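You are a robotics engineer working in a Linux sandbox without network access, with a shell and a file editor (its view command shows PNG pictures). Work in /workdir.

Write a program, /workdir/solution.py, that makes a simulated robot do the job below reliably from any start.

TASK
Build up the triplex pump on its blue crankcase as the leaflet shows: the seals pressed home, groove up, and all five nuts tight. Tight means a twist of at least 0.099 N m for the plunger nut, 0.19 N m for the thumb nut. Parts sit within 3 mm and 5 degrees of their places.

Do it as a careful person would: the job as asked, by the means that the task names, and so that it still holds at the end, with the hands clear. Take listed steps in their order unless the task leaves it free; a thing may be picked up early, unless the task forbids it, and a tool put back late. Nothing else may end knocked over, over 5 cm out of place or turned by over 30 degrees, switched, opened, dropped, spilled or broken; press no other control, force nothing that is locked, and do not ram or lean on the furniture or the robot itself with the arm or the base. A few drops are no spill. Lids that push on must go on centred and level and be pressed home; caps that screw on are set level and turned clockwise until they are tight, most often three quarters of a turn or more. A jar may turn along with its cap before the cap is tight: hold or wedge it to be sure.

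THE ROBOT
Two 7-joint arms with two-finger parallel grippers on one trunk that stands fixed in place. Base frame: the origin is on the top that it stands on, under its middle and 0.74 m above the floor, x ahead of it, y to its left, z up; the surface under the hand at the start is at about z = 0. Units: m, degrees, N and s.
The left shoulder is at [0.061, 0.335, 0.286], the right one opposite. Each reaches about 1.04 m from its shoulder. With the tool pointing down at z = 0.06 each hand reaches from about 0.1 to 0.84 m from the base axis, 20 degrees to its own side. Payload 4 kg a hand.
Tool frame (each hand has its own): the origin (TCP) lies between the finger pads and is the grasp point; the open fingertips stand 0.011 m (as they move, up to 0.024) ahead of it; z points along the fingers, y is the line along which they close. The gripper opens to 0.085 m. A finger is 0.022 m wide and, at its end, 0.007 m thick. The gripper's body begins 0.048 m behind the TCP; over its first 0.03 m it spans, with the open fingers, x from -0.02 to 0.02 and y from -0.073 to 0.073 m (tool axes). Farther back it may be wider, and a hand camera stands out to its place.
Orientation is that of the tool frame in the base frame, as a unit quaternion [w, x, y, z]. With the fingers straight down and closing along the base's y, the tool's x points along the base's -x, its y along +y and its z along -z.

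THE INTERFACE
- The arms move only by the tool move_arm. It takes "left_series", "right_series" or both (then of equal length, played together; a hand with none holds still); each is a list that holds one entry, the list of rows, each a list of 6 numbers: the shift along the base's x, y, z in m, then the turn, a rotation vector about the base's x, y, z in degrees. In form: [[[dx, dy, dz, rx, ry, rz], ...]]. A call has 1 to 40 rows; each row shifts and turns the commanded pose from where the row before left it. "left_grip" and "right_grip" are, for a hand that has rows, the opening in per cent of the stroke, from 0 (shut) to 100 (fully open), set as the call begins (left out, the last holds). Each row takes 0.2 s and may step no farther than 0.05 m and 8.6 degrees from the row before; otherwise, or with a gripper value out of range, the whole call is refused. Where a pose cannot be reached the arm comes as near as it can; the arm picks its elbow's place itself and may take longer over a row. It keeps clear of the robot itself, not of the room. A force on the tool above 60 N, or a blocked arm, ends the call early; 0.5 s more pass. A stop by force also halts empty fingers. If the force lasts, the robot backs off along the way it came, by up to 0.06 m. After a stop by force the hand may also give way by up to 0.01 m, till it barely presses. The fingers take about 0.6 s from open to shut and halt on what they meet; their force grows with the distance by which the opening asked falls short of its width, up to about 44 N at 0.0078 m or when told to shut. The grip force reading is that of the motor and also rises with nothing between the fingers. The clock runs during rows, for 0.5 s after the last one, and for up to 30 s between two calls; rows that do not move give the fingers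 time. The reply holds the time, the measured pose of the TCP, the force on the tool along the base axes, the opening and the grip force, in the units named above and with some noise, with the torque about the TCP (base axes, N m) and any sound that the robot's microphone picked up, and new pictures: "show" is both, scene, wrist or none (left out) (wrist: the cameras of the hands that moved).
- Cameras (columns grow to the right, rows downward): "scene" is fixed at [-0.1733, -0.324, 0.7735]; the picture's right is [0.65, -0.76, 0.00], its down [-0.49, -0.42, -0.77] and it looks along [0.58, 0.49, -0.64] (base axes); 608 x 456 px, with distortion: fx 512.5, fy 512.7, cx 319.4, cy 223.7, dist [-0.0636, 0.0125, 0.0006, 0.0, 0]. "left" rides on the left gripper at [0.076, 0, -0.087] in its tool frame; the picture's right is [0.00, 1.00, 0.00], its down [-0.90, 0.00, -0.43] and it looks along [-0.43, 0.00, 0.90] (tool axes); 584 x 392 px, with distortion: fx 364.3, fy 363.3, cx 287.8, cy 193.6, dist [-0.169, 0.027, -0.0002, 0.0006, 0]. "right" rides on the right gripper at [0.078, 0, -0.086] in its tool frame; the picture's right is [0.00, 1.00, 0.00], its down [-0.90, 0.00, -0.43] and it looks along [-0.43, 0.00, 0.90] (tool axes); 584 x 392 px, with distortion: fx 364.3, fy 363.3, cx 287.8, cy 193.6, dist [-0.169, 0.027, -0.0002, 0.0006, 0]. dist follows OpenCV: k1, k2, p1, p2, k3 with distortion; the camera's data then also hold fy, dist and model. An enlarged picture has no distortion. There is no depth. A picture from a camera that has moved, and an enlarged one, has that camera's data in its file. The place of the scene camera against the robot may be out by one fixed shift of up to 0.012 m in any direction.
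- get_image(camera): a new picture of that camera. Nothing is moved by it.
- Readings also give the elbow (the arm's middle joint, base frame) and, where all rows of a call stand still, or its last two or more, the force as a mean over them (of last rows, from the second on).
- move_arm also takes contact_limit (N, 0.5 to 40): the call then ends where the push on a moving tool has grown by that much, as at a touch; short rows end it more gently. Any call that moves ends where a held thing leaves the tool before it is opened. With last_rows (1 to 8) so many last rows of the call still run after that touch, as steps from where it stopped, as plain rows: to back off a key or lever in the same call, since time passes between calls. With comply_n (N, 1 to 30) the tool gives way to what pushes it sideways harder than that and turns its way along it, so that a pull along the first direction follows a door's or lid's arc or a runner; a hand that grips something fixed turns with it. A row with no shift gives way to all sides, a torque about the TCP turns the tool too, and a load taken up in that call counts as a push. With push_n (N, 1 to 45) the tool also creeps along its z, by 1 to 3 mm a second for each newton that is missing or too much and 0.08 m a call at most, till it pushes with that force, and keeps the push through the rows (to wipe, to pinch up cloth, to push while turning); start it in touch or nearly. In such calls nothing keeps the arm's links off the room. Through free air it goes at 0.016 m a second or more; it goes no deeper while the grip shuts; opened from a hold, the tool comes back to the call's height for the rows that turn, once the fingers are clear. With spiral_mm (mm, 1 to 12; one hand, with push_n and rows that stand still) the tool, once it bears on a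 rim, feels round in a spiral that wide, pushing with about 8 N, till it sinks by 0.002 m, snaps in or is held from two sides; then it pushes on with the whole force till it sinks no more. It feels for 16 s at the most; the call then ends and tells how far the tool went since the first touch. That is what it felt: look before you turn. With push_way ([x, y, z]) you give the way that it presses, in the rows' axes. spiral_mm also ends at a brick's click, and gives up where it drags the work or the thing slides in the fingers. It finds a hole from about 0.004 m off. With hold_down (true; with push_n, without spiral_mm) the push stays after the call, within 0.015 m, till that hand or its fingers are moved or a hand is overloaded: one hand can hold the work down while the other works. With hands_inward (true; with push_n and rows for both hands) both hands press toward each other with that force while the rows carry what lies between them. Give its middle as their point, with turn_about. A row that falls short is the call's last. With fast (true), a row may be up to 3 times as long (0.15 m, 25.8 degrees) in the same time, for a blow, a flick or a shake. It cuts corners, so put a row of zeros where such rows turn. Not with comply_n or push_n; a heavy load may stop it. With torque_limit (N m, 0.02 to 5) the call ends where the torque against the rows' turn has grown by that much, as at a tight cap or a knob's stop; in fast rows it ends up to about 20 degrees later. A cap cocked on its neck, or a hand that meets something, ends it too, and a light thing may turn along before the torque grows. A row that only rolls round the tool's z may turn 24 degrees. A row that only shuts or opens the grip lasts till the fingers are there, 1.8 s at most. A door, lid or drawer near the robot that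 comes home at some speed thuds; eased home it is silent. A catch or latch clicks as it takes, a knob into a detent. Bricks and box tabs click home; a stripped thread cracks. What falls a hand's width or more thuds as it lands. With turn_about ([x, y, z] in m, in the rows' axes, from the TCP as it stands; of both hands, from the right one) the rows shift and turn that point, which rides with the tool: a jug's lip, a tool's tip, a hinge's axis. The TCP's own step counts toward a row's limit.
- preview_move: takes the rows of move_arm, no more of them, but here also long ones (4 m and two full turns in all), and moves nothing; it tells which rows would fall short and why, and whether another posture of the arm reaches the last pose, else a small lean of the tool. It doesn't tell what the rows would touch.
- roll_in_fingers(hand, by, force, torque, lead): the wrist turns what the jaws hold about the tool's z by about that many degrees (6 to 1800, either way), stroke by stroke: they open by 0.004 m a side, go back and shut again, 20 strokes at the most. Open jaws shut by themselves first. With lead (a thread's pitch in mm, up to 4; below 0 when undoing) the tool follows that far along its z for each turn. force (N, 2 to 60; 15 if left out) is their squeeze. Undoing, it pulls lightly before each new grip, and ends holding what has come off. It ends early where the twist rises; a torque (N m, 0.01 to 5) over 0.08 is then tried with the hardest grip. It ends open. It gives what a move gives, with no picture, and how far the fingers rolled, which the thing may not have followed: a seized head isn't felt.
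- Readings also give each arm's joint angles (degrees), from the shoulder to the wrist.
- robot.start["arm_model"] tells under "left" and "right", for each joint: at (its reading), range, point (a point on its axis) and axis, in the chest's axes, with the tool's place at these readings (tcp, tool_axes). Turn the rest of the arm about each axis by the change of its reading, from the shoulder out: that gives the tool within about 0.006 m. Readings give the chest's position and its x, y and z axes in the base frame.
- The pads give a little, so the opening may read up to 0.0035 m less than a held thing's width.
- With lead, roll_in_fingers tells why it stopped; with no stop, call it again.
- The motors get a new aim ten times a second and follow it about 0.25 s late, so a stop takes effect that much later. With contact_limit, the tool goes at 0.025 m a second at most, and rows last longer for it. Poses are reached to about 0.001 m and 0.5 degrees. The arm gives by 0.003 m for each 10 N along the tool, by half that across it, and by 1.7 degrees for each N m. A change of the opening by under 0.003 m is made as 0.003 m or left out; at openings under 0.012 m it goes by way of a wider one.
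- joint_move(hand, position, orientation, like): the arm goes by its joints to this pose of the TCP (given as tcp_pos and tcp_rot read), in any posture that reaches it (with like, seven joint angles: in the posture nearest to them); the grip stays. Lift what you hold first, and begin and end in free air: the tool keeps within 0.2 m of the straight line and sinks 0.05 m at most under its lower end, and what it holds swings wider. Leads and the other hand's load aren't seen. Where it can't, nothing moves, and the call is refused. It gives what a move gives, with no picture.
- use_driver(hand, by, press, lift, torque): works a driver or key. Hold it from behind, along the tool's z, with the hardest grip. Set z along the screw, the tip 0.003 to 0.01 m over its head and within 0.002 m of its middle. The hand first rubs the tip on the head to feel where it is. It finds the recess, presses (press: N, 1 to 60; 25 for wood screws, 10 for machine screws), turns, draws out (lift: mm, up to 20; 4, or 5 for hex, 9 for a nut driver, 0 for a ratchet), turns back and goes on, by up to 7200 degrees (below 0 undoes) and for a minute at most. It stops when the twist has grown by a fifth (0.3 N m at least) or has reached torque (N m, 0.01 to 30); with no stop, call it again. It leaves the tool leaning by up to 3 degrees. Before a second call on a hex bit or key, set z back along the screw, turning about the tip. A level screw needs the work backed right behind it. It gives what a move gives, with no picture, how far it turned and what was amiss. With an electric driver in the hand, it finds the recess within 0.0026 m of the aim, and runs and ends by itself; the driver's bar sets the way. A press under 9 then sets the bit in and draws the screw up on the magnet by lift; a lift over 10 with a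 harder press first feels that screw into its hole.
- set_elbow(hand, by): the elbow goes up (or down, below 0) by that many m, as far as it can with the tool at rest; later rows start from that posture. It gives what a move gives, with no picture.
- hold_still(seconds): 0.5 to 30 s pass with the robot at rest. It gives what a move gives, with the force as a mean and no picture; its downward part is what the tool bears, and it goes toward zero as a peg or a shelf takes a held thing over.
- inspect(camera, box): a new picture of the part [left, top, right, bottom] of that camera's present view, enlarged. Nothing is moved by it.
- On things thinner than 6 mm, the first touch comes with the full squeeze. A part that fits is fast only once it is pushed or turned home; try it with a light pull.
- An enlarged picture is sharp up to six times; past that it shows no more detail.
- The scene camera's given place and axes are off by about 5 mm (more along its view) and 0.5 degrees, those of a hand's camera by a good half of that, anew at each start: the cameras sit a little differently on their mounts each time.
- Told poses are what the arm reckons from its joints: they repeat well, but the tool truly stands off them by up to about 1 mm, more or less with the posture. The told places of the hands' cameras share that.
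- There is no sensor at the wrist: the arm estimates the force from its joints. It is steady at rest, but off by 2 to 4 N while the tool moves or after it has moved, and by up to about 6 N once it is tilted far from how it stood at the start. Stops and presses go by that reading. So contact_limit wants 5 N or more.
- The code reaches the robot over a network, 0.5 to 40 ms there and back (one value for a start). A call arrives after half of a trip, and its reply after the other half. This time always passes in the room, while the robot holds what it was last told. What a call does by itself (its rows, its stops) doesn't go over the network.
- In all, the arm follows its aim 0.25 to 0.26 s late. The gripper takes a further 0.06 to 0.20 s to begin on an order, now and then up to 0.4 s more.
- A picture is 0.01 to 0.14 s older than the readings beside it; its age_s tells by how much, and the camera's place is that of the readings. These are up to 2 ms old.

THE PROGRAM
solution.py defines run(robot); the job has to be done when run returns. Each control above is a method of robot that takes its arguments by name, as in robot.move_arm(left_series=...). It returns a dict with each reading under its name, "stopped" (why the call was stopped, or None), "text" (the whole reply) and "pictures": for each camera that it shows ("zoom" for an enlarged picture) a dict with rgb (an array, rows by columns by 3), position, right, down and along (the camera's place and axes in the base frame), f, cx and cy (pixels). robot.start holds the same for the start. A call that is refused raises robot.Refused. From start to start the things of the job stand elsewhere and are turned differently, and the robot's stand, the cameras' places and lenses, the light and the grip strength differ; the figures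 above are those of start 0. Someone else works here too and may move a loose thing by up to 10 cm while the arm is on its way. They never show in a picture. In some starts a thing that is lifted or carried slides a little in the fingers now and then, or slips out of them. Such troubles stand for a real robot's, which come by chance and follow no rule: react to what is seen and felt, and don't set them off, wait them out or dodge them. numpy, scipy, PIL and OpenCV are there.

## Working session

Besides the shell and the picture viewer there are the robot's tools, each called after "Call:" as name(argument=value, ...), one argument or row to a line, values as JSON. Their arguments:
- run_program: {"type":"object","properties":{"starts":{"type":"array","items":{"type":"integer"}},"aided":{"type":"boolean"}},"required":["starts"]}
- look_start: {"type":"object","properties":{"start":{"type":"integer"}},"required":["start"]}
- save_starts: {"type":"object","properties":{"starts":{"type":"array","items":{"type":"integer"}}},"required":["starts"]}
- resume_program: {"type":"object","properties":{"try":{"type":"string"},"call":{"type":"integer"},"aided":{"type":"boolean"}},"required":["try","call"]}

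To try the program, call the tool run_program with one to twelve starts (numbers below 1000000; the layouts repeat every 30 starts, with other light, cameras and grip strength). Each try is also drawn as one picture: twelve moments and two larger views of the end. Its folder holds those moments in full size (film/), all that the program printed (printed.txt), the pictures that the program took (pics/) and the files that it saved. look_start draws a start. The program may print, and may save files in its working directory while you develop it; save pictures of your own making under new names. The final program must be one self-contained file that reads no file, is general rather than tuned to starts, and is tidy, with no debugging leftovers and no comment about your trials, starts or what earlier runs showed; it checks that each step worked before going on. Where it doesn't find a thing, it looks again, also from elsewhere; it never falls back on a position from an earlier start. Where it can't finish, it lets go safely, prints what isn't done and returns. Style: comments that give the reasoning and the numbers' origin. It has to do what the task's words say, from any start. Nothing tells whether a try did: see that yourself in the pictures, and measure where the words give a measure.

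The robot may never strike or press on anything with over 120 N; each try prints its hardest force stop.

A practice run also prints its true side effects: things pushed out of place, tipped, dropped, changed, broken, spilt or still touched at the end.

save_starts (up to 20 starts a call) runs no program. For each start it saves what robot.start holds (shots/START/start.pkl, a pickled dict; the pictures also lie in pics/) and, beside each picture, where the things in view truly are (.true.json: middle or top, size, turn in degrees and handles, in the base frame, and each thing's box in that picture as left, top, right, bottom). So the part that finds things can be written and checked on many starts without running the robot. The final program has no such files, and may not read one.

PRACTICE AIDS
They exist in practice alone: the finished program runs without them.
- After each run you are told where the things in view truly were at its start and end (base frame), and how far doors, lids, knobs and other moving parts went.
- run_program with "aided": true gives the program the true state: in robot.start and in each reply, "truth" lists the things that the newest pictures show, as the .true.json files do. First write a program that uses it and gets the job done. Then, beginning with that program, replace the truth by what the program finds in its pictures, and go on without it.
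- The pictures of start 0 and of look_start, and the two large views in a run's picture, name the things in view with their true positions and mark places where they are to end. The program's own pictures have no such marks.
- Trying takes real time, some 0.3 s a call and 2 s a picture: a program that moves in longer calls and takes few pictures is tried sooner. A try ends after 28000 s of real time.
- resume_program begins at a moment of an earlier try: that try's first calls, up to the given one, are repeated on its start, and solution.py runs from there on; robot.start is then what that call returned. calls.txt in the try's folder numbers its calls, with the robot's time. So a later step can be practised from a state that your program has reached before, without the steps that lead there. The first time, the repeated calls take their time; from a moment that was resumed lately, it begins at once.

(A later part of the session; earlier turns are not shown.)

```bash
cd /workdir && ls -la . src dev runs && cat build.sh && wc -l src/*.py && cat src/10_base.py src/20_view.py src/25_edges.py
```

```text
.:
total 172
drwxr-xr-x  9 agent agent  4096 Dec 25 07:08 .
drwxr-xr-x 22 root  root   4096 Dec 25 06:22 ..
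-rwxr-xr-x  1 agent agent   144 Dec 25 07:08 build.sh
drwxr-xr-x  2 agent agent  4096 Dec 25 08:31 dev
drwxr-xr-x  2 agent agent  4096 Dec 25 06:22 pics
drwxr-xr-x 28 agent agent  4096 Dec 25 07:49 runs
drwxr-xr-x 32 agent agent  4096 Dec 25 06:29 shots
-rw-r--r--  1 agent agent 61841 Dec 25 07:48 sol.py
-rw-r--r--  1 agent agent 63752 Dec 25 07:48 solution.py
drwxr-xr-x  2 agent agent  4096 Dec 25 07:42 src
drwxr-xr-x  3 agent agent  4096 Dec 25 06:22 start0
drwxr-xr-x  2 agent agent  4096 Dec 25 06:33 view

dev:
total 108
drwxr-xr-x 2 agent agent 4096 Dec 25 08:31 .
drwxr-xr-x 9 agent agent 4096 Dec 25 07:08 ..
-rw-r--r-- 1 agent agent 5413 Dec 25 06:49 base.py
-rw-r--r-- 1 agent agent 1774 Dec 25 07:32 data.py
-rw-r--r-- 1 agent agent 4343 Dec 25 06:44 geo.py
-rw-r--r-- 1 agent agent 1911 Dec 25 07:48 harness.py
-rw-r--r-- 1 agent agent  857 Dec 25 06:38 kin_test.py
-rw-r--r-- 1 agent agent  828 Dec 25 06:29 mont.py
-rw-r--r-- 1 agent agent  393 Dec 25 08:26 show.py
-rw-r--r-- 1 agent agent 1017 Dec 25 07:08 t1.py
-rw-r--r-- 1 agent agent  485 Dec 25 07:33 t10.py
-rw-r--r-- 1 agent agent 1166 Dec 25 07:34 t11.py
-rw-r--r-- 1 agent agent 1511 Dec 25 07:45 t12.py
-rw-r--r-- 1 agent agent 1394 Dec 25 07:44 t13.py
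-rw-r--r-- 1 agent agent  630 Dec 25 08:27 t14.py
-rw-r--r-- 1 agent agent  829 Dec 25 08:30 t15.py
-rw-r--r-- 1 agent agent 1369 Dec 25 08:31 t16.py
-rw-r--r-- 1 agent agent  971 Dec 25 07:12 t2.py
-rw-r--r-- 1 agent agent  822 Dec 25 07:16 t3.py
-rw-r--r-- 1 agent agent 1049 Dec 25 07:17 t4.py
-rw-r--r-- 1 agent agent  461 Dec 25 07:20 t5.py
-rw-r--r-- 1 agent agent  247 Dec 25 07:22 t6.py
-rw-r--r-- 1 agent agent  619 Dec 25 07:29 t7.py
-rw-r--r-- 1 agent agent 1368 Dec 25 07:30 t8.py
-rw-r--r-- 1 agent agent 1161 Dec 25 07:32 t9.py

runs:
total 112
drwxr-xr-x 28 agent agent 4096 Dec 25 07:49 .
drwxr-xr-x  9 agent agent 4096 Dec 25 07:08 ..
drwxr-xr-x  4 agent agent 4096 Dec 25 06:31 003_start0
drwxr-xr-x  4 agent agent 4096 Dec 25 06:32 004_start0
drwxr-xr-x  4 agent agent 4096 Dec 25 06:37 005_start0
drwxr-xr-x  4 agent agent 4096 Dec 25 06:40 006_start0
drwxr-xr-x  4 agent agent 4096 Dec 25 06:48 007_start0
drwxr-xr-x  4 agent agent 4096 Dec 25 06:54 008_start0
drwxr-xr-x  4 agent agent 4096 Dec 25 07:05 009_start0
drwxr-xr-x  4 agent agent 4096 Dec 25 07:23 010_start1
drwxr-xr-x  4 agent agent 4096 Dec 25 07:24 010_start16
drwxr-xr-x  4 agent agent 4096 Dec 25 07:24 010_start4
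drwxr-xr-x  4 agent agent 4096 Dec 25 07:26 011_start0
drwxr-xr-x  4 agent agent 4096 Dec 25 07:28 011_start10
drwxr-xr-x  4 agent agent 4096 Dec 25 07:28 011_start12
drwxr-xr-x  4 agent agent 4096 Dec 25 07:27 011_start16
drwxr-xr-x  4 agent agent 4096 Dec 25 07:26 011_start2
drwxr-xr-x  4 agent agent 4096 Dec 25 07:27 011_start3
drwxr-xr-x  4 agent agent 4096 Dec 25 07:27 011_start4
drwxr-xr-x  4 agent agent 4096 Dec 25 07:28 011_start5
drwxr-xr-x  4 agent agent 4096 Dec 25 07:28 011_start6
drwxr-xr-x  4 agent agent 4096 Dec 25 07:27 011_start7
drwxr-xr-x  4 agent agent 4096 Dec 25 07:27 011_start8
drwxr-xr-x  4 agent agent 4096 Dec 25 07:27 011_start9
drwxr-xr-x  4 agent agent 4096 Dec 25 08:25 012_start0
drwxr-xr-x  4 agent agent 4096 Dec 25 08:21 012_start1
drwxr-xr-x  4 agent agent 4096 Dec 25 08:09 012_start13
drwxr-xr-x  4 agent agent 4096 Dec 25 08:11 012_start4

src:
total 84
drwxr-xr-x 2 agent agent  4096 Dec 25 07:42 .
drwxr-xr-x 9 agent agent  4096 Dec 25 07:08 ..
-rw-r--r-- 1 agent agent  6256 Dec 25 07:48 10_base.py
-rw-r--r-- 1 agent agent  3713 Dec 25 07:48 20_view.py
-rw-r--r-- 1 agent agent  5348 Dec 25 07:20 25_edges.py
-rw-r--r-- 1 agent agent  3796 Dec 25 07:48 30_case.py
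-rw-r--r-- 1 agent agent  7185 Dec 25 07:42 40_parts.py
-rw-r--r-- 1 agent agent  8909 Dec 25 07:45 50_space.py
-rw-r--r-- 1 agent agent  7254 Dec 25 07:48 60_arm.py
-rw-r--r-- 1 agent agent  5900 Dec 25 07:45 65_grip.py
-rw-r--r-- 1 agent agent 13480 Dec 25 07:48 70_job.py
#!/bin/bash
cd /workdir; cat src/[0-9]*.py > sol.py; cat sol.py $1 > solution.py; python3 -c "import ast;ast.parse(open('solution.py').read())"
  152 src/10_base.py
   71 src/20_view.py
   97 src/25_edges.py
   70 src/30_case.py
  128 src/40_parts.py
  159 src/50_space.py
  143 src/60_arm.py
  119 src/65_grip.py
  270 src/70_job.py
 1209 total
"""Builds up the triplex pump in the leaflet's order: plungers, plunger nuts, brass rings,
seals, manifold, thumb nuts.

Everything is found with the hand cameras. They are first calibrated on the bolted-down
crankcase; each part is then located just before it is gripped, measured again in the fingers,
led home by touch, and checked on its seat. Lengths are in metres, angles in degrees.
"""
from collections import namedtuple

import cv2
import numpy as np
from scipy.spatial.transform import Rotation

# ---------------------------------------------------------------------------------------------
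# The pump. Sizes were measured on the parts with calibrated pictures and by touch.
# Crankcase frame: origin on the bench under the middle rod, x along the row of rods, z up.

DECK_Z = 0.048                    # the grey deck that plungers and rings stand on
DECK_HALF = (0.0895, 0.0256)
PLATE_Z = 0.006                   # the dark plate that is bolted to the bench
PLATE_HALF = (0.121, 0.0627)
ROD_XS, ROD_TOP = (-0.04, 0.0, 0.04), 0.098
STUD_XS, STUD_TOP = (-0.078, 0.078), 0.1225
ROD_RADIUS = 0.0039               # rods and studs are both M8
ROD_END_RADIUS = 0.0029           # the flat inside the chamfer of their ends
BOSS_RADIUS, BOSS_Z = 0.010, 0.058
PITCH = 0.00125

# ---------------------------------------------------------------------------------------------
# The robot. Link lengths are those of its arm model.

UPPER_ARM, FOREARM, WRIST_TO_TCP = 0.4208, 0.3143, 0.3095
SHOULDERS = {"left": np.array([0.06, 0.33, 0.2858]), "right": np.array([0.06, -0.33, 0.2858])}
STROKE = 0.085
CAMERA_IN_TOOL = np.array([0.077, 0.0, -0.0865])
CAMERA_SLANT = 25.7               # between the camera's axis and the tool's z


class Trouble(Exception):
    """A step did not work out; the message says which and how."""


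# ---------------------------------------------------------------------------------------------
# Geometry

def about(axis, degrees):
    """Matrix of a turn about the x, y or z axis."""
    c, s = np.cos(np.radians(degrees)), np.sin(np.radians(degrees))
    i, j = {"x": (1, 2), "y": (2, 0), "z": (0, 1)}[axis]
    matrix = np.eye(3)
    matrix[i, i], matrix[i, j], matrix[j, i], matrix[j, j] = c, -s, s, c
    return matrix


def wrap(degrees, period=360.0):
    return (degrees + period / 2) % period - period / 2


def bearing(vector):
    return float(np.degrees(np.arctan2(vector[1], vector[0])))


def unit(vectors):
    return vectors / np.maximum(np.linalg.norm(vectors, axis=-1, keepdims=True), 1e-12)


def up(height):
    return np.array([0.0, 0.0, height])


def turn_between(start, end):
    """Rotation vector (degrees, base axes) that leads from one orientation to another."""
    return Rotation.from_matrix(end @ start.T).as_rotvec(degrees=True)


class Pose:
    """A pose of the tool. With no lean it points straight down and its camera looks toward
    `yaw`; a positive lean swings the fingertips that way, about the line the jaws close along."""

    def __init__(self, position, yaw, lean=0.0):
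        self.p, self.yaw, self.lean = np.array(position, float), float(yaw), float(lean)
        self.R = about("z", yaw) @ about("y", -lean) @ np.diag([-1.0, 1.0, -1.0])

    def moved(self, shift):
        return Pose(self.p + shift, self.yaw, self.lean)

    def at_height(self, z):
        return self.moved(up(z - self.p[2]))

    def backed(self, distance):
        return self.moved(-distance * self.R[:, 2])

    @staticmethod
    def nearest_to(position, axes):
        """The pose that leaves out the little sideways tilt which measured axes have."""
        yaw = bearing(axes[:, 1]) - 90
        ahead = axes[:, 2] @ about("z", yaw)
        return Pose(position, yaw, bearing([-ahead[2], ahead[0]]))

    @staticmethod
    def viewing(point, yaw, lean, distance):
        """The pose whose camera has `point` in the middle of its picture."""
        pose = Pose(point, yaw, lean)
        sight = about("y", -CAMERA_SLANT)[:, 2]
        return pose.moved(-pose.R @ (CAMERA_IN_TOOL + distance * sight))


class Frame:
    """Where an upright thing stands: the middle of its foot, and its turn."""

    def __init__(self, position, yaw=0.0):
        self.p, self.yaw = np.array(position, float), float(yaw)
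        self.R = about("z", yaw)

    def to_base(self, points):
        return np.asarray(points, float) @ self.R.T + self.p

    def from_base(self, points):
        return (np.asarray(points, float) - self.p) @ self.R


def posture(side, pose):
    """Joint angles for a pose with the elbow straight up, or None if the arm is too short."""
    wrist = pose.p - WRIST_TO_TCP * pose.R[:, 2] - SHOULDERS[side]
    cosine = (wrist @ wrist - UPPER_ARM ** 2 - FOREARM ** 2) / (2 * UPPER_ARM * FOREARM)
    if abs(cosine) > 1:
        return None
    elbow = np.arccos(cosine)
    shoulder = (np.arctan2(np.hypot(wrist[0], wrist[1]), wrist[2])
                - np.arctan2(FOREARM * np.sin(elbow), UPPER_ARM + FOREARM * cosine))
    forearm = about("z", bearing(wrist)) @ about("y", np.degrees(shoulder + elbow))
    rest = forearm.T @ pose.R @ np.diag([-1.0, -1.0, 1.0])
    mirror = 1 if side == "left" else -1
    return np.array([-mirror * bearing(wrist), np.degrees(shoulder), 0.0, np.degrees(elbow),
                     mirror * bearing(rest[:, 2]), np.degrees(np.arccos(np.clip(rest[2, 2], -1, 1))),
                     mirror * bearing([-rest[2, 0], rest[2, 1]])])


def upright_elbow(side, pose):
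    """Where the elbow is in that posture."""
    swing, tilt = posture(side, pose)[:2]
    return SHOULDERS[side] + about("z", -swing if side == "left" else swing) @ about("y", tilt) @ up(UPPER_ARM)


def in_reach(side, pose, slack=0.0):
    """Whether all joints keep a margin to their ends. The margins are widest where the arm
    would be near stretched, lean over backward, or swing its elbow to spare the wrist; poses
    that are only passed through may use up a share `slack` of them."""
    q = posture(side, pose)
    low = np.array([-160, -12, 0, 22, -110, 8, -140]) - slack * np.array([5, 15, 0, 6, 30, 8, 20])
    high = np.array([160, 110, 0, 142.5, 110, 110, 140]) + slack * np.array([5, 0, 0, 1, 30, 4, 20])
    return q is not None and bool(np.all((low <= q) & (q <= high)))

# ---------------------------------------------------------------------------------------------
# Pictures

FAINTEST_EDGE = 3.0               # contrast per pixel; the cameras' grain stays below it


class View:
    """A picture and its camera. `mount` corrects the camera's told place: a shift and a small
    rotation vector (radians), both in the camera's own axes."""

    def __init__(self, picture, mount=np.zeros(6)):
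        self.rgb = picture["rgb"]
        self.size = np.array(self.rgb.shape[1::-1])
        self.focal = np.array([picture["f"], picture.get("fy", picture["f"])])
        self.centre = np.array([picture["cx"], picture["cy"]])
        self.dist = np.array(picture.get("dist", np.zeros(5)), float)
        self.told_eye = np.array(picture["position"], float)
        self.told_axes = np.column_stack([picture["right"], picture["down"], picture["along"]])
        self.set_mount(mount)
        self.hidden = np.zeros(self.rgb.shape[:2], bool)
        # The square root evens out edge contrast between shadow and highlight.
        self.soft = cv2.GaussianBlur(np.sqrt(self.rgb.astype(np.float32) * 255), (0, 0), 0.8)

    def set_mount(self, mount):
        self.eye = self.told_eye + self.told_axes @ mount[:3]
        self.axes = self.told_axes @ Rotation.from_rotvec(mount[3:]).as_matrix()

    def project(self, points):
        local = (np.asarray(points, float) - self.eye) @ self.axes
        depth = np.maximum(local[..., 2], 1e-4)
        x, y = local[..., 0] / depth, local[..., 1] / depth
        k1, k2, p1, p2, _ = self.dist
        r2 = np.minimum(x * x + y * y, 2.0)       # the lens model folds back far outside the picture
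        gain = 1 + k1 * r2 + k2 * r2 * r2
        bent = np.stack([x * gain + 2 * p1 * x * y + p2 * (r2 + 2 * x * x),
                         y * gain + p1 * (r2 + 2 * y * y) + 2 * p2 * x * y], axis=-1)
        return bent * self.focal + self.centre

    def on_plane(self, pixels, z):
        """The points at height z that these pixels look at."""
        flat = (np.asarray(pixels, float).reshape(-1, 1, 2) - self.centre) / self.focal
        flat = cv2.undistortPoints(flat, np.eye(3), self.dist).reshape(-1, 2)
        rays = np.column_stack([flat, np.ones(len(flat))]) @ self.axes.T
        return self.eye + rays * ((z - self.eye[2]) / np.minimum(rays[:, 2:], -1e-3))

    def hide(self, points):
        """Marks the convex body with these corners as being in the way."""
        hull = cv2.convexHull(np.clip(self.project(points), -4000, 4000).astype(np.int32))
        self.hidden |= cv2.fillConvexPoly(np.zeros(self.hidden.shape, np.uint8), hull, 1) > 0

    def inside(self, pixels, margin=0):
        return np.all((pixels >= margin) & (pixels <= self.size - 1 - margin), axis=-1)

    def scale(self, point):
        """Pixels per metre at a point."""
        return self.focal[0] / max((np.asarray(point) - self.eye) @ self.axes[:, 2], 1e-3)

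    def box_around(self, point, radius):
        """The picture-shaped box that holds a ball; it is enlarged six times at most."""
        half = np.clip(radius * self.scale(point) / self.size[1], 1 / 12, 0.5) * self.size
        middle = np.clip(self.project(point), half, self.size - half)
        return [int(round(v)) for v in (*(middle - half), *(middle + half))]


def sample(image, pixels):
    """Values of an image at pixels (any shape by 2); 0 outside."""
    flat = np.asarray(pixels, np.float32).reshape(-1, 2)
    padded = np.pad(flat, ((0, -len(flat) % 1024), (0, 0))).reshape(-1, 1024, 2)
    values = cv2.remap(image, padded[..., 0], padded[..., 1], cv2.INTER_LINEAR)
    return values.reshape(-1, *image.shape[2:])[:len(flat)].reshape(pixels.shape[:-1] + image.shape[2:])


# An outline is an array (n, 2, 3): points on a thing's edges, each with a second point a hair
# further along the same edge, so that moving and projecting it also gives the edge's direction.

def segment(start, end, count):
    start, end = np.array(start, float), np.array(end, float)
    points = start + ((np.arange(count) + 0.5) / count)[:, None] * (end - start)
    return np.stack([points, points + 1e-4 * unit(end - start)], axis=1)


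def circle(x, z, radius, count, middle=0.0, span=360.0):
    """A level circle about (x, 0, z), or the arc of it that is centred on the bearing `middle`."""
    angles = np.radians(middle + span * ((np.arange(count) + 0.5) / count - 0.5))[:, None] + [0, 0.01]
    return np.stack([x + radius * np.cos(angles), radius * np.sin(angles), z + 0 * angles], axis=-1)


def rectangle(half, z, count):
    corners = [(half[0] * i, half[1] * j, z) for i, j in ((1, 1), (-1, 1), (-1, -1), (1, -1))]
    return np.vstack([segment(corners[k - 1], corners[k], count if k % 2 else count // 2) for k in range(4)])


def flanks(eye, x, radius, low, high, count):
    """The two lines along which an upright cylinder at (x, 0) is seen to end."""
    toward = eye[:2] - [x, 0]
    spread = np.degrees(np.arccos(min(1.0, radius / np.linalg.norm(toward))))
    feet = circle(x, 0, radius, 2, bearing(toward), 4 * spread)[:, 0]
    return np.vstack([segment(foot + up(low), foot + up(high), count) for foot in feet])


def edge_profiles(view, outline, reach):
    """Pixels of an outline, their normals, and the contrast at each half pixel along those."""
    ends = view.project(outline)
    pixels, along = ends[:, 0], unit(ends[:, 1] - ends[:, 0])
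    normals = along[:, ::-1] * [-1, 1]
    steps = np.arange(-reach - 1, reach + 1.01, 0.5)
    lines = pixels[:, None] + steps[:, None] * normals[:, None]
    colours = np.mean([sample(view.soft, lines + k * along[:, None]) for k in (-1.5, 0, 1.5)], axis=0)
    contrast = np.linalg.norm(colours[:, 2:] - colours[:, :-2], axis=-1)
    return pixels, normals, steps[1:-1], contrast * view.inside(pixels, reach + 3)[:, None]


def nearest_edges(view, outline, reach):
    """For each point of an outline: the edge that best combines strength with nearness, its
    normal, and whether it stands out of the grain."""
    pixels, normals, steps, contrast = edge_profiles(view, outline, reach)
    inner = contrast[:, 1:-1]
    peaks = inner * (inner >= contrast[:, :-2]) * (inner > contrast[:, 2:])
    best = (peaks * np.exp(-(steps[1:-1] / reach) ** 2)).argmax(axis=1)
    rows = np.arange(len(best))
    before, at, after = (contrast[rows, best + k] for k in range(3))
    offsets = steps[best + 1] + 0.25 * (before - after) / np.minimum(before - 2 * at + after, -1e-6)
    found = peaks[rows, best] > FAINTEST_EDGE
    return pixels + (offsets * found)[:, None] * normals, normals, found


def best_shift(view, outline, shifts):
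    """The one of many shifts that lays an outline on the most edges. Contrast counts only up
    to a cap, so that many faint edges outweigh a few glaring ones."""
    ends = view.project(outline)
    normals = unit(ends[:, 1] - ends[:, 0])[:, ::-1] * [-1, 1]
    pixels = view.project(outline[:, 0] + shifts[:, None])
    contrast = np.linalg.norm(sample(view.soft, pixels + normals) - sample(view.soft, pixels - normals), axis=-1)
    scores = np.mean(np.tanh(contrast / (8 * FAINTEST_EDGE)) * view.inside(pixels, 2), axis=1)
    return shifts[scores.argmax()], float(scores.max())


def grid(reach, step, *directions):
    """All shifts of up to `reach` along each of the given directions."""
    ticks = np.arange(-round(reach / step), round(reach / step) + 1) * step
    counts = np.stack(np.meshgrid(*[ticks] * len(directions)), axis=-1).reshape(-1, len(directions))
    return counts @ np.array(directions, float)


def fit_edges(model, start, spread, reaches, expected=None):
    """Adjusts the unknowns x until the outlines lie on the pictures' edges. `model(x)` lists
    pairs of view and outline; `spread` is how far each unknown may be from `expected`; edges are
    sought within each of `reaches` (pixels) in turn. Returns x and the share of points that fit."""
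    x, spread = np.array(start, float), np.array(spread, float)
    expected = x.copy() if expected is None else expected

    def pixels(values):
        return np.vstack([view.project(outline[:, 0]) for view, outline in model(values)])

    for reach in reaches:
        edges, normals, found = map(np.concatenate, zip(*(nearest_edges(*pair, reach) for pair in model(x))))
        now = pixels(x)
        misses = np.sum((now - edges) * normals, axis=1)
        slopes = np.column_stack([np.sum((pixels(x + nudge) - now) * normals, axis=1) / 0.01
                                  for nudge in np.diag(0.01 * spread)])
        tolerance, step = max(0.3, reach / 4), np.zeros(len(x))
        for _ in range(8):                        # Cauchy weights let stray edges go
            weights = found / (9 * (tolerance ** 2 + (misses + slopes @ step) ** 2))
            step = -np.linalg.solve(slopes.T @ (slopes * weights[:, None]) + np.eye(len(x)),
                                    slopes.T @ (weights * misses) + (x - expected) / spread)
        x = x + step * spread
    return x, float(np.mean(found & (np.abs(misses + slopes @ step) < max(0.7, reach / 2))))
```

```bash
cd /workdir && cat src/30_case.py src/40_parts.py
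```

```text
# ---------------------------------------------------------------------------------------------
# Finding the crankcase

def blueness(rgb):
    r, g, b = cv2.GaussianBlur(rgb.astype(np.float32), (0, 0), 0.8).transpose(2, 0, 1) + 4
    return np.clip(((b - np.maximum(r, g)) / b - 0.15) / 0.15, 0, 1)


def rough_crankcase(views):
    """Best guess at the crankcase, and its score from 0 to 1. From above it shows two blue bands
    0.17 m long beside the deck; those in the leaflet's drawings are half as long. A slanting
    view shows one band only, which puts the guess off by up to 0.04 m."""
    step, best = 0.003, (0.0, None)
    xs, ys = np.arange(0.0, 0.9, step), np.arange(-0.8, 0.8, step)
    grid = np.stack(np.broadcast_arrays(xs[:, None], ys[None, :], 0.04), axis=-1)
    offsets = np.stack(np.meshgrid(*[np.arange(-45, 46) * step] * 2, indexing="ij"), axis=-1)
    for view in views:
        blue = sample(blueness(view.rgb), view.project(grid))
        for yaw in range(0, 180, 3):
            along, across = np.abs(offsets @ about("z", yaw)[:2, :2]).transpose(2, 0, 1)
            bands = (along < 0.088) & (across > 0.027) & (across < 0.041)
            bare = (along < 0.115) & (across < 0.07) & ((along > 0.092) | (across < 0.024))
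            score = cv2.filter2D(blue, -1, ((bands - 0.7 * bare) / bands.sum()).astype(np.float32))
            i, j = np.unravel_index(score.argmax(), score.shape)
            if score[i, j] > best[0]:
                best = (float(score[i, j]), Frame([xs[i], ys[j], 0.0], yaw))
    return best[1], best[0]


def crankcase_outline(view, case):
    eye = case.from_base(view.eye)
    edges = [rectangle(DECK_HALF, DECK_Z, 40), rectangle(PLATE_HALF, PLATE_Z, 30)]
    posts = [(x, DECK_Z, ROD_TOP) for x in ROD_XS] + [(x, BOSS_Z, STUD_TOP) for x in STUD_XS]
    for x, low, high in posts:                    # the flanks end under the thread
        edges += [flanks(eye, x, ROD_RADIUS, low + 0.002, high - 0.012, 10), circle(x, high, ROD_END_RADIUS, 12)]
    edges += [circle(x, BOSS_Z, BOSS_RADIUS, 20) for x in STUD_XS]
    return case.to_base(np.vstack(edges))


def calibrate(views, rough):
    """Finds the crankcase and the camera's mount together, from views taken all round it: a
    wrong mount would make it seem to circle as the hand turns. Returns both and the fit."""
    def lay(view, yaw):
        outline = crankcase_outline(view, Frame(rough.p, yaw))
        return best_shift(view, outline, grid(0.021, 0.0015, (1, 0, 0), (0, 1, 0)))

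    def model(x):
        for view, shift in zip(views, x[10:].reshape(-1, 3)):
            view.set_mount(x[4:10])
            yield view, crankcase_outline(view, Frame(x[:3] + shift, x[3]))

    yaw = max(rough.yaw + np.arange(-4, 5), key=lambda turn: lay(views[0], turn)[1])
    expected = np.r_[rough.p, yaw, np.zeros(6 + 3 * len(views))]
    start = np.r_[expected[:10], np.ravel([lay(view, yaw)[0] for view in views])]
    # The bench is at z = 0, the mount is off by some 3 mm and 0.3 degrees, and each view has an
    # error of its own since the arm's true place differs from the told one with its posture.
    spread = np.r_[0.02, 0.02, 0.0003, 3.0, [0.004] * 3, [0.005] * 3, [0.0003] * (3 * len(views))]
    x, share = fit_edges(model, start, spread, (7, 6, 5, 4, 3, 2, 1.5), expected)
    return Frame(x[:3], x[3]), x[4:10], share


def refit_crankcase(view, case):
    """The crankcase as one close view shows it. The arm's error changes with its posture, so
    the place that counts is the one seen from where the parts are put on."""
    def model(x):
        yield view, crankcase_outline(view, Frame(case.p + x[:3], case.yaw + x[3]))

    x, _ = fit_edges(model, np.zeros(4), [0.001, 0.001, 0.0002, 0.3], (4, 3, 2, 1.5))
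    return Frame(case.p + x[:3], case.yaw + x[3])


# ---------------------------------------------------------------------------------------------
# Finding the parts

# `face` is the radius of the top face and `bore` that of the opening in it. The fingertips go
# down to `tips` above the part's foot: low enough for a firm hold, and high enough to stay off
# what lies under the part once it is home.
Kind = namedtuple("Kind", "name colour radius height face bore tips")
PLUNGER = Kind("plunger", "pale", 0.009, 0.040, 0.009, 0.0053, 0.018)
PLUNGER_NUT = Kind("plunger nut", "pale", 0.008, 0.013, 0.0062, 0.0, 0.004)
RING = Kind("brass ring", "brass", 0.015, 0.010, 0.0145, 0.0105, 0.002)
SEAL = Kind("seal", "orange", 0.014, 0.009, 0.014, 0.0090, 0.002)
THUMB_NUT = Kind("thumb nut", "brass", 0.013, 0.014, 0.0123, 0.0045, 0.007)
MANIFOLD = Kind("manifold", "brass", 0.021, 0.056, 0.019, 0.011, 0.025)
ROUND_KINDS = (PLUNGER, PLUNGER_NUT, RING, SEAL, THUMB_NUT)
EAR_RADIUS, EAR_BORE, EAR_TOP = 0.010, 0.0048, 0.0507     # the manifold's tubes for the studs

Part = namedtuple("Part", "kind frame score")
FAINTEST_PART = 0.35              # parts in plain view score 0.75 to 1, bits of other things up to 0.35


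def ramp(values, low, high):
    return np.clip((values - low) / (high - low), 0, 1)


class Materials:
    """How far each pixel of a view is bench, pale (steel, ceramic), brass or orange. Ratios of
    colours do not change in shadow, and taking them against the bench's own removes the cast."""

    def __init__(self, view):
        rgb = cv2.GaussianBlur(view.rgb.astype(np.float32), (0, 0), 0.8)
        red, self.light, blue = np.log(rgb + 3).transpose(2, 0, 1)
        to_red, to_blue = self.light - red, self.light - blue
        green = (to_red > 0) & (to_blue > 0) & (to_red + to_blue > 0.22) & (np.abs(to_red - to_blue) < 0.25)
        green &= ~view.hidden & (rgb[..., 1] > 40)
        for ratio in (to_red, to_blue):
            ratio -= np.median(ratio[green]) if green.any() else 0.17
        # Polished brass that mirrors the lamp loses its colour and shows only as very bright.
        glare = ramp(rgb[..., 1] / np.percentile(rgb[..., 1], 99.9), 0.8, 0.9)
        foreign = ramp(np.hypot(to_red, to_blue), 0.06, 0.14) * ~view.hidden
        yellow = ramp(to_blue, 0.12, 0.3)
        self.foreign, self.bench = foreign, (1 - foreign) * ~view.hidden
        self.orange = foreign * ramp(-to_red, 0.42, 0.58)
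        self.brass = (foreign - self.orange) * np.maximum(yellow, glare)
        self.pale = (foreign - self.orange) * (1 - yellow)


def rim(view, foot, radius, height, count):
    """Points round the silhouette of an upright cylinder: they lie on its foot on the side
    toward the camera, and on its top on the other."""
    toward = bearing(view.eye - foot)
    near, far = circle(0, 0, radius, count // 2, toward, 180), circle(0, height, radius, count // 2, toward + 180, 180)
    sides = flanks(view.eye - foot, 0, radius, 0, height, 1 + int(height / 0.012))
    return np.vstack([near, far, sides]) + foot


def match_round(view, materials, kind, foot):
    """Score (0 to 1) and best place near `foot` for a part standing there. Its top must have its
    colour, an even light and, if it has one, a hole; all round it there must be bench."""
    shifts = grid(0.008, 0.0016, (1, 0, 0), (0, 1, 0))

    def at(image, points):
        return sample(image, view.project(points + shifts[:, None]))

    inner, outer = (kind.bore + 0.0012, kind.face - 0.0012) if kind.bore else (0.002, kind.face - 0.001)
    top = foot + np.vstack([circle(0, kind.height, radius, 12)[:, 0] for radius in (inner, outer)])
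    hole = foot + circle(0, kind.height, 0.6 * kind.bore, 8)[:, 0]
    around = rim(view, foot, kind.radius + 0.004, kind.height, 20)[:, 0]
    light = at(materials.light, top)
    free = at(materials.bench, around).mean(axis=1)
    score = (at(getattr(materials, kind.colour), top).mean(axis=1) * free) ** 2 * np.exp(-light.std(axis=1))
    if kind is SEAL:
        score *= 1 - 0.6 * at(materials.orange, hole).mean(axis=1)
    elif kind.bore:
        score *= ramp(light.mean(axis=1) - at(materials.light, hole).max(axis=1), -0.15, 0.3)
    else:                                         # any pale corner has a plain top: it must stand quite free
        score *= ramp(free, 0.7, 0.95) * ramp(light.mean(axis=1) - at(materials.light, around).mean(axis=1), -0.5, -0.15)
    return Part(kind, Frame(foot + shifts[score.argmax()]), float(score.max()))


def match_manifold(view, materials, foot):
    """As match_round, for a manifold whose middle plug is near `foot`: three brass plugs in a
    row, at each end a grey ear with a dark hole, and bench beyond those."""
    shifts, best = grid(0.006, 0.002, (1, 0, 0), (0, 1, 0)), Part(MANIFOLD, Frame(foot), 0.0)
    plugs = np.array([circle(x, MANIFOLD.height, 0.007, 8)[:, 0] for x in ROD_XS])
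    ears, holes, beyond = (np.array([circle(x, EAR_TOP, radius, 8, bearing([x, 0]), span)[:, 0] for x in STUD_XS])
                           for radius, span in ((0.0073, 360), (0.002, 360), (0.017, 240)))
    for yaw in range(0, 180, 2):
        def mean(image, points):
            return sample(image, view.project(Frame(foot, yaw).to_base(points) + shifts[:, None, None])).mean(axis=2)

        score = mean(materials.brass, plugs).min(axis=1)
        if score.max() > max(best.score, 0.3):
            score *= mean(materials.pale, ears).min(axis=1) * ramp(mean(materials.bench, beyond).mean(axis=1), 0.05, 0.4)
            score *= np.tanh((mean(materials.light, ears) - mean(materials.light, holes)).min(axis=1) / 0.6)
            if score.max() > best.score:
                best = Part(MANIFOLD, Frame(foot + shifts[score.argmax()], yaw), float(score.max()))
    return best


def spots(image, size):
    """Pixels at the middles of blobs about `size` pixels across."""
    blobs = cv2.GaussianBlur(image, (0, 0), size / 3) - cv2.GaussianBlur(image, (0, 0), size)
    rows, columns = np.nonzero((blobs >= cv2.dilate(blobs, np.ones((7, 7)))) & (blobs > 0.08))
    return np.column_stack([columns, rows])


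def find_parts(view, materials):
    """The parts that a view shows standing on the bench; of rival readings, the best."""
    scale = view.scale(view.on_plane(view.centre, 0.01)[0])

    def feet(kind, size):
        pixels = spots(getattr(materials, kind.colour), size * scale)
        tops = view.on_plane(pixels, kind.height) if len(pixels) else np.zeros((0, 3))
        return tops[np.linalg.norm(tops - view.eye, axis=1) < 0.65] * [1, 1, 0]

    found = [match_round(view, materials, kind, foot) for kind in ROUND_KINDS for foot in feet(kind, 2.2 * kind.radius)]
    plugs = feet(MANIFOLD, 0.024)
    found += [match_manifold(view, materials, plug) for plug in plugs
              if np.sum(np.abs(np.linalg.norm(plugs - plug, axis=1) - 0.04) < 0.01) >= 2]
    parts = []
    for part in sorted(found, key=lambda part: -part.score):
        top = view.project(part.frame.p + up(part.kind.height))
        if part.score > FAINTEST_PART and all(
                np.linalg.norm(view.project(other.frame.p + up(other.kind.height)) - top) > 0.016 * scale for other in parts):
            parts.append(part)
    return parts
```

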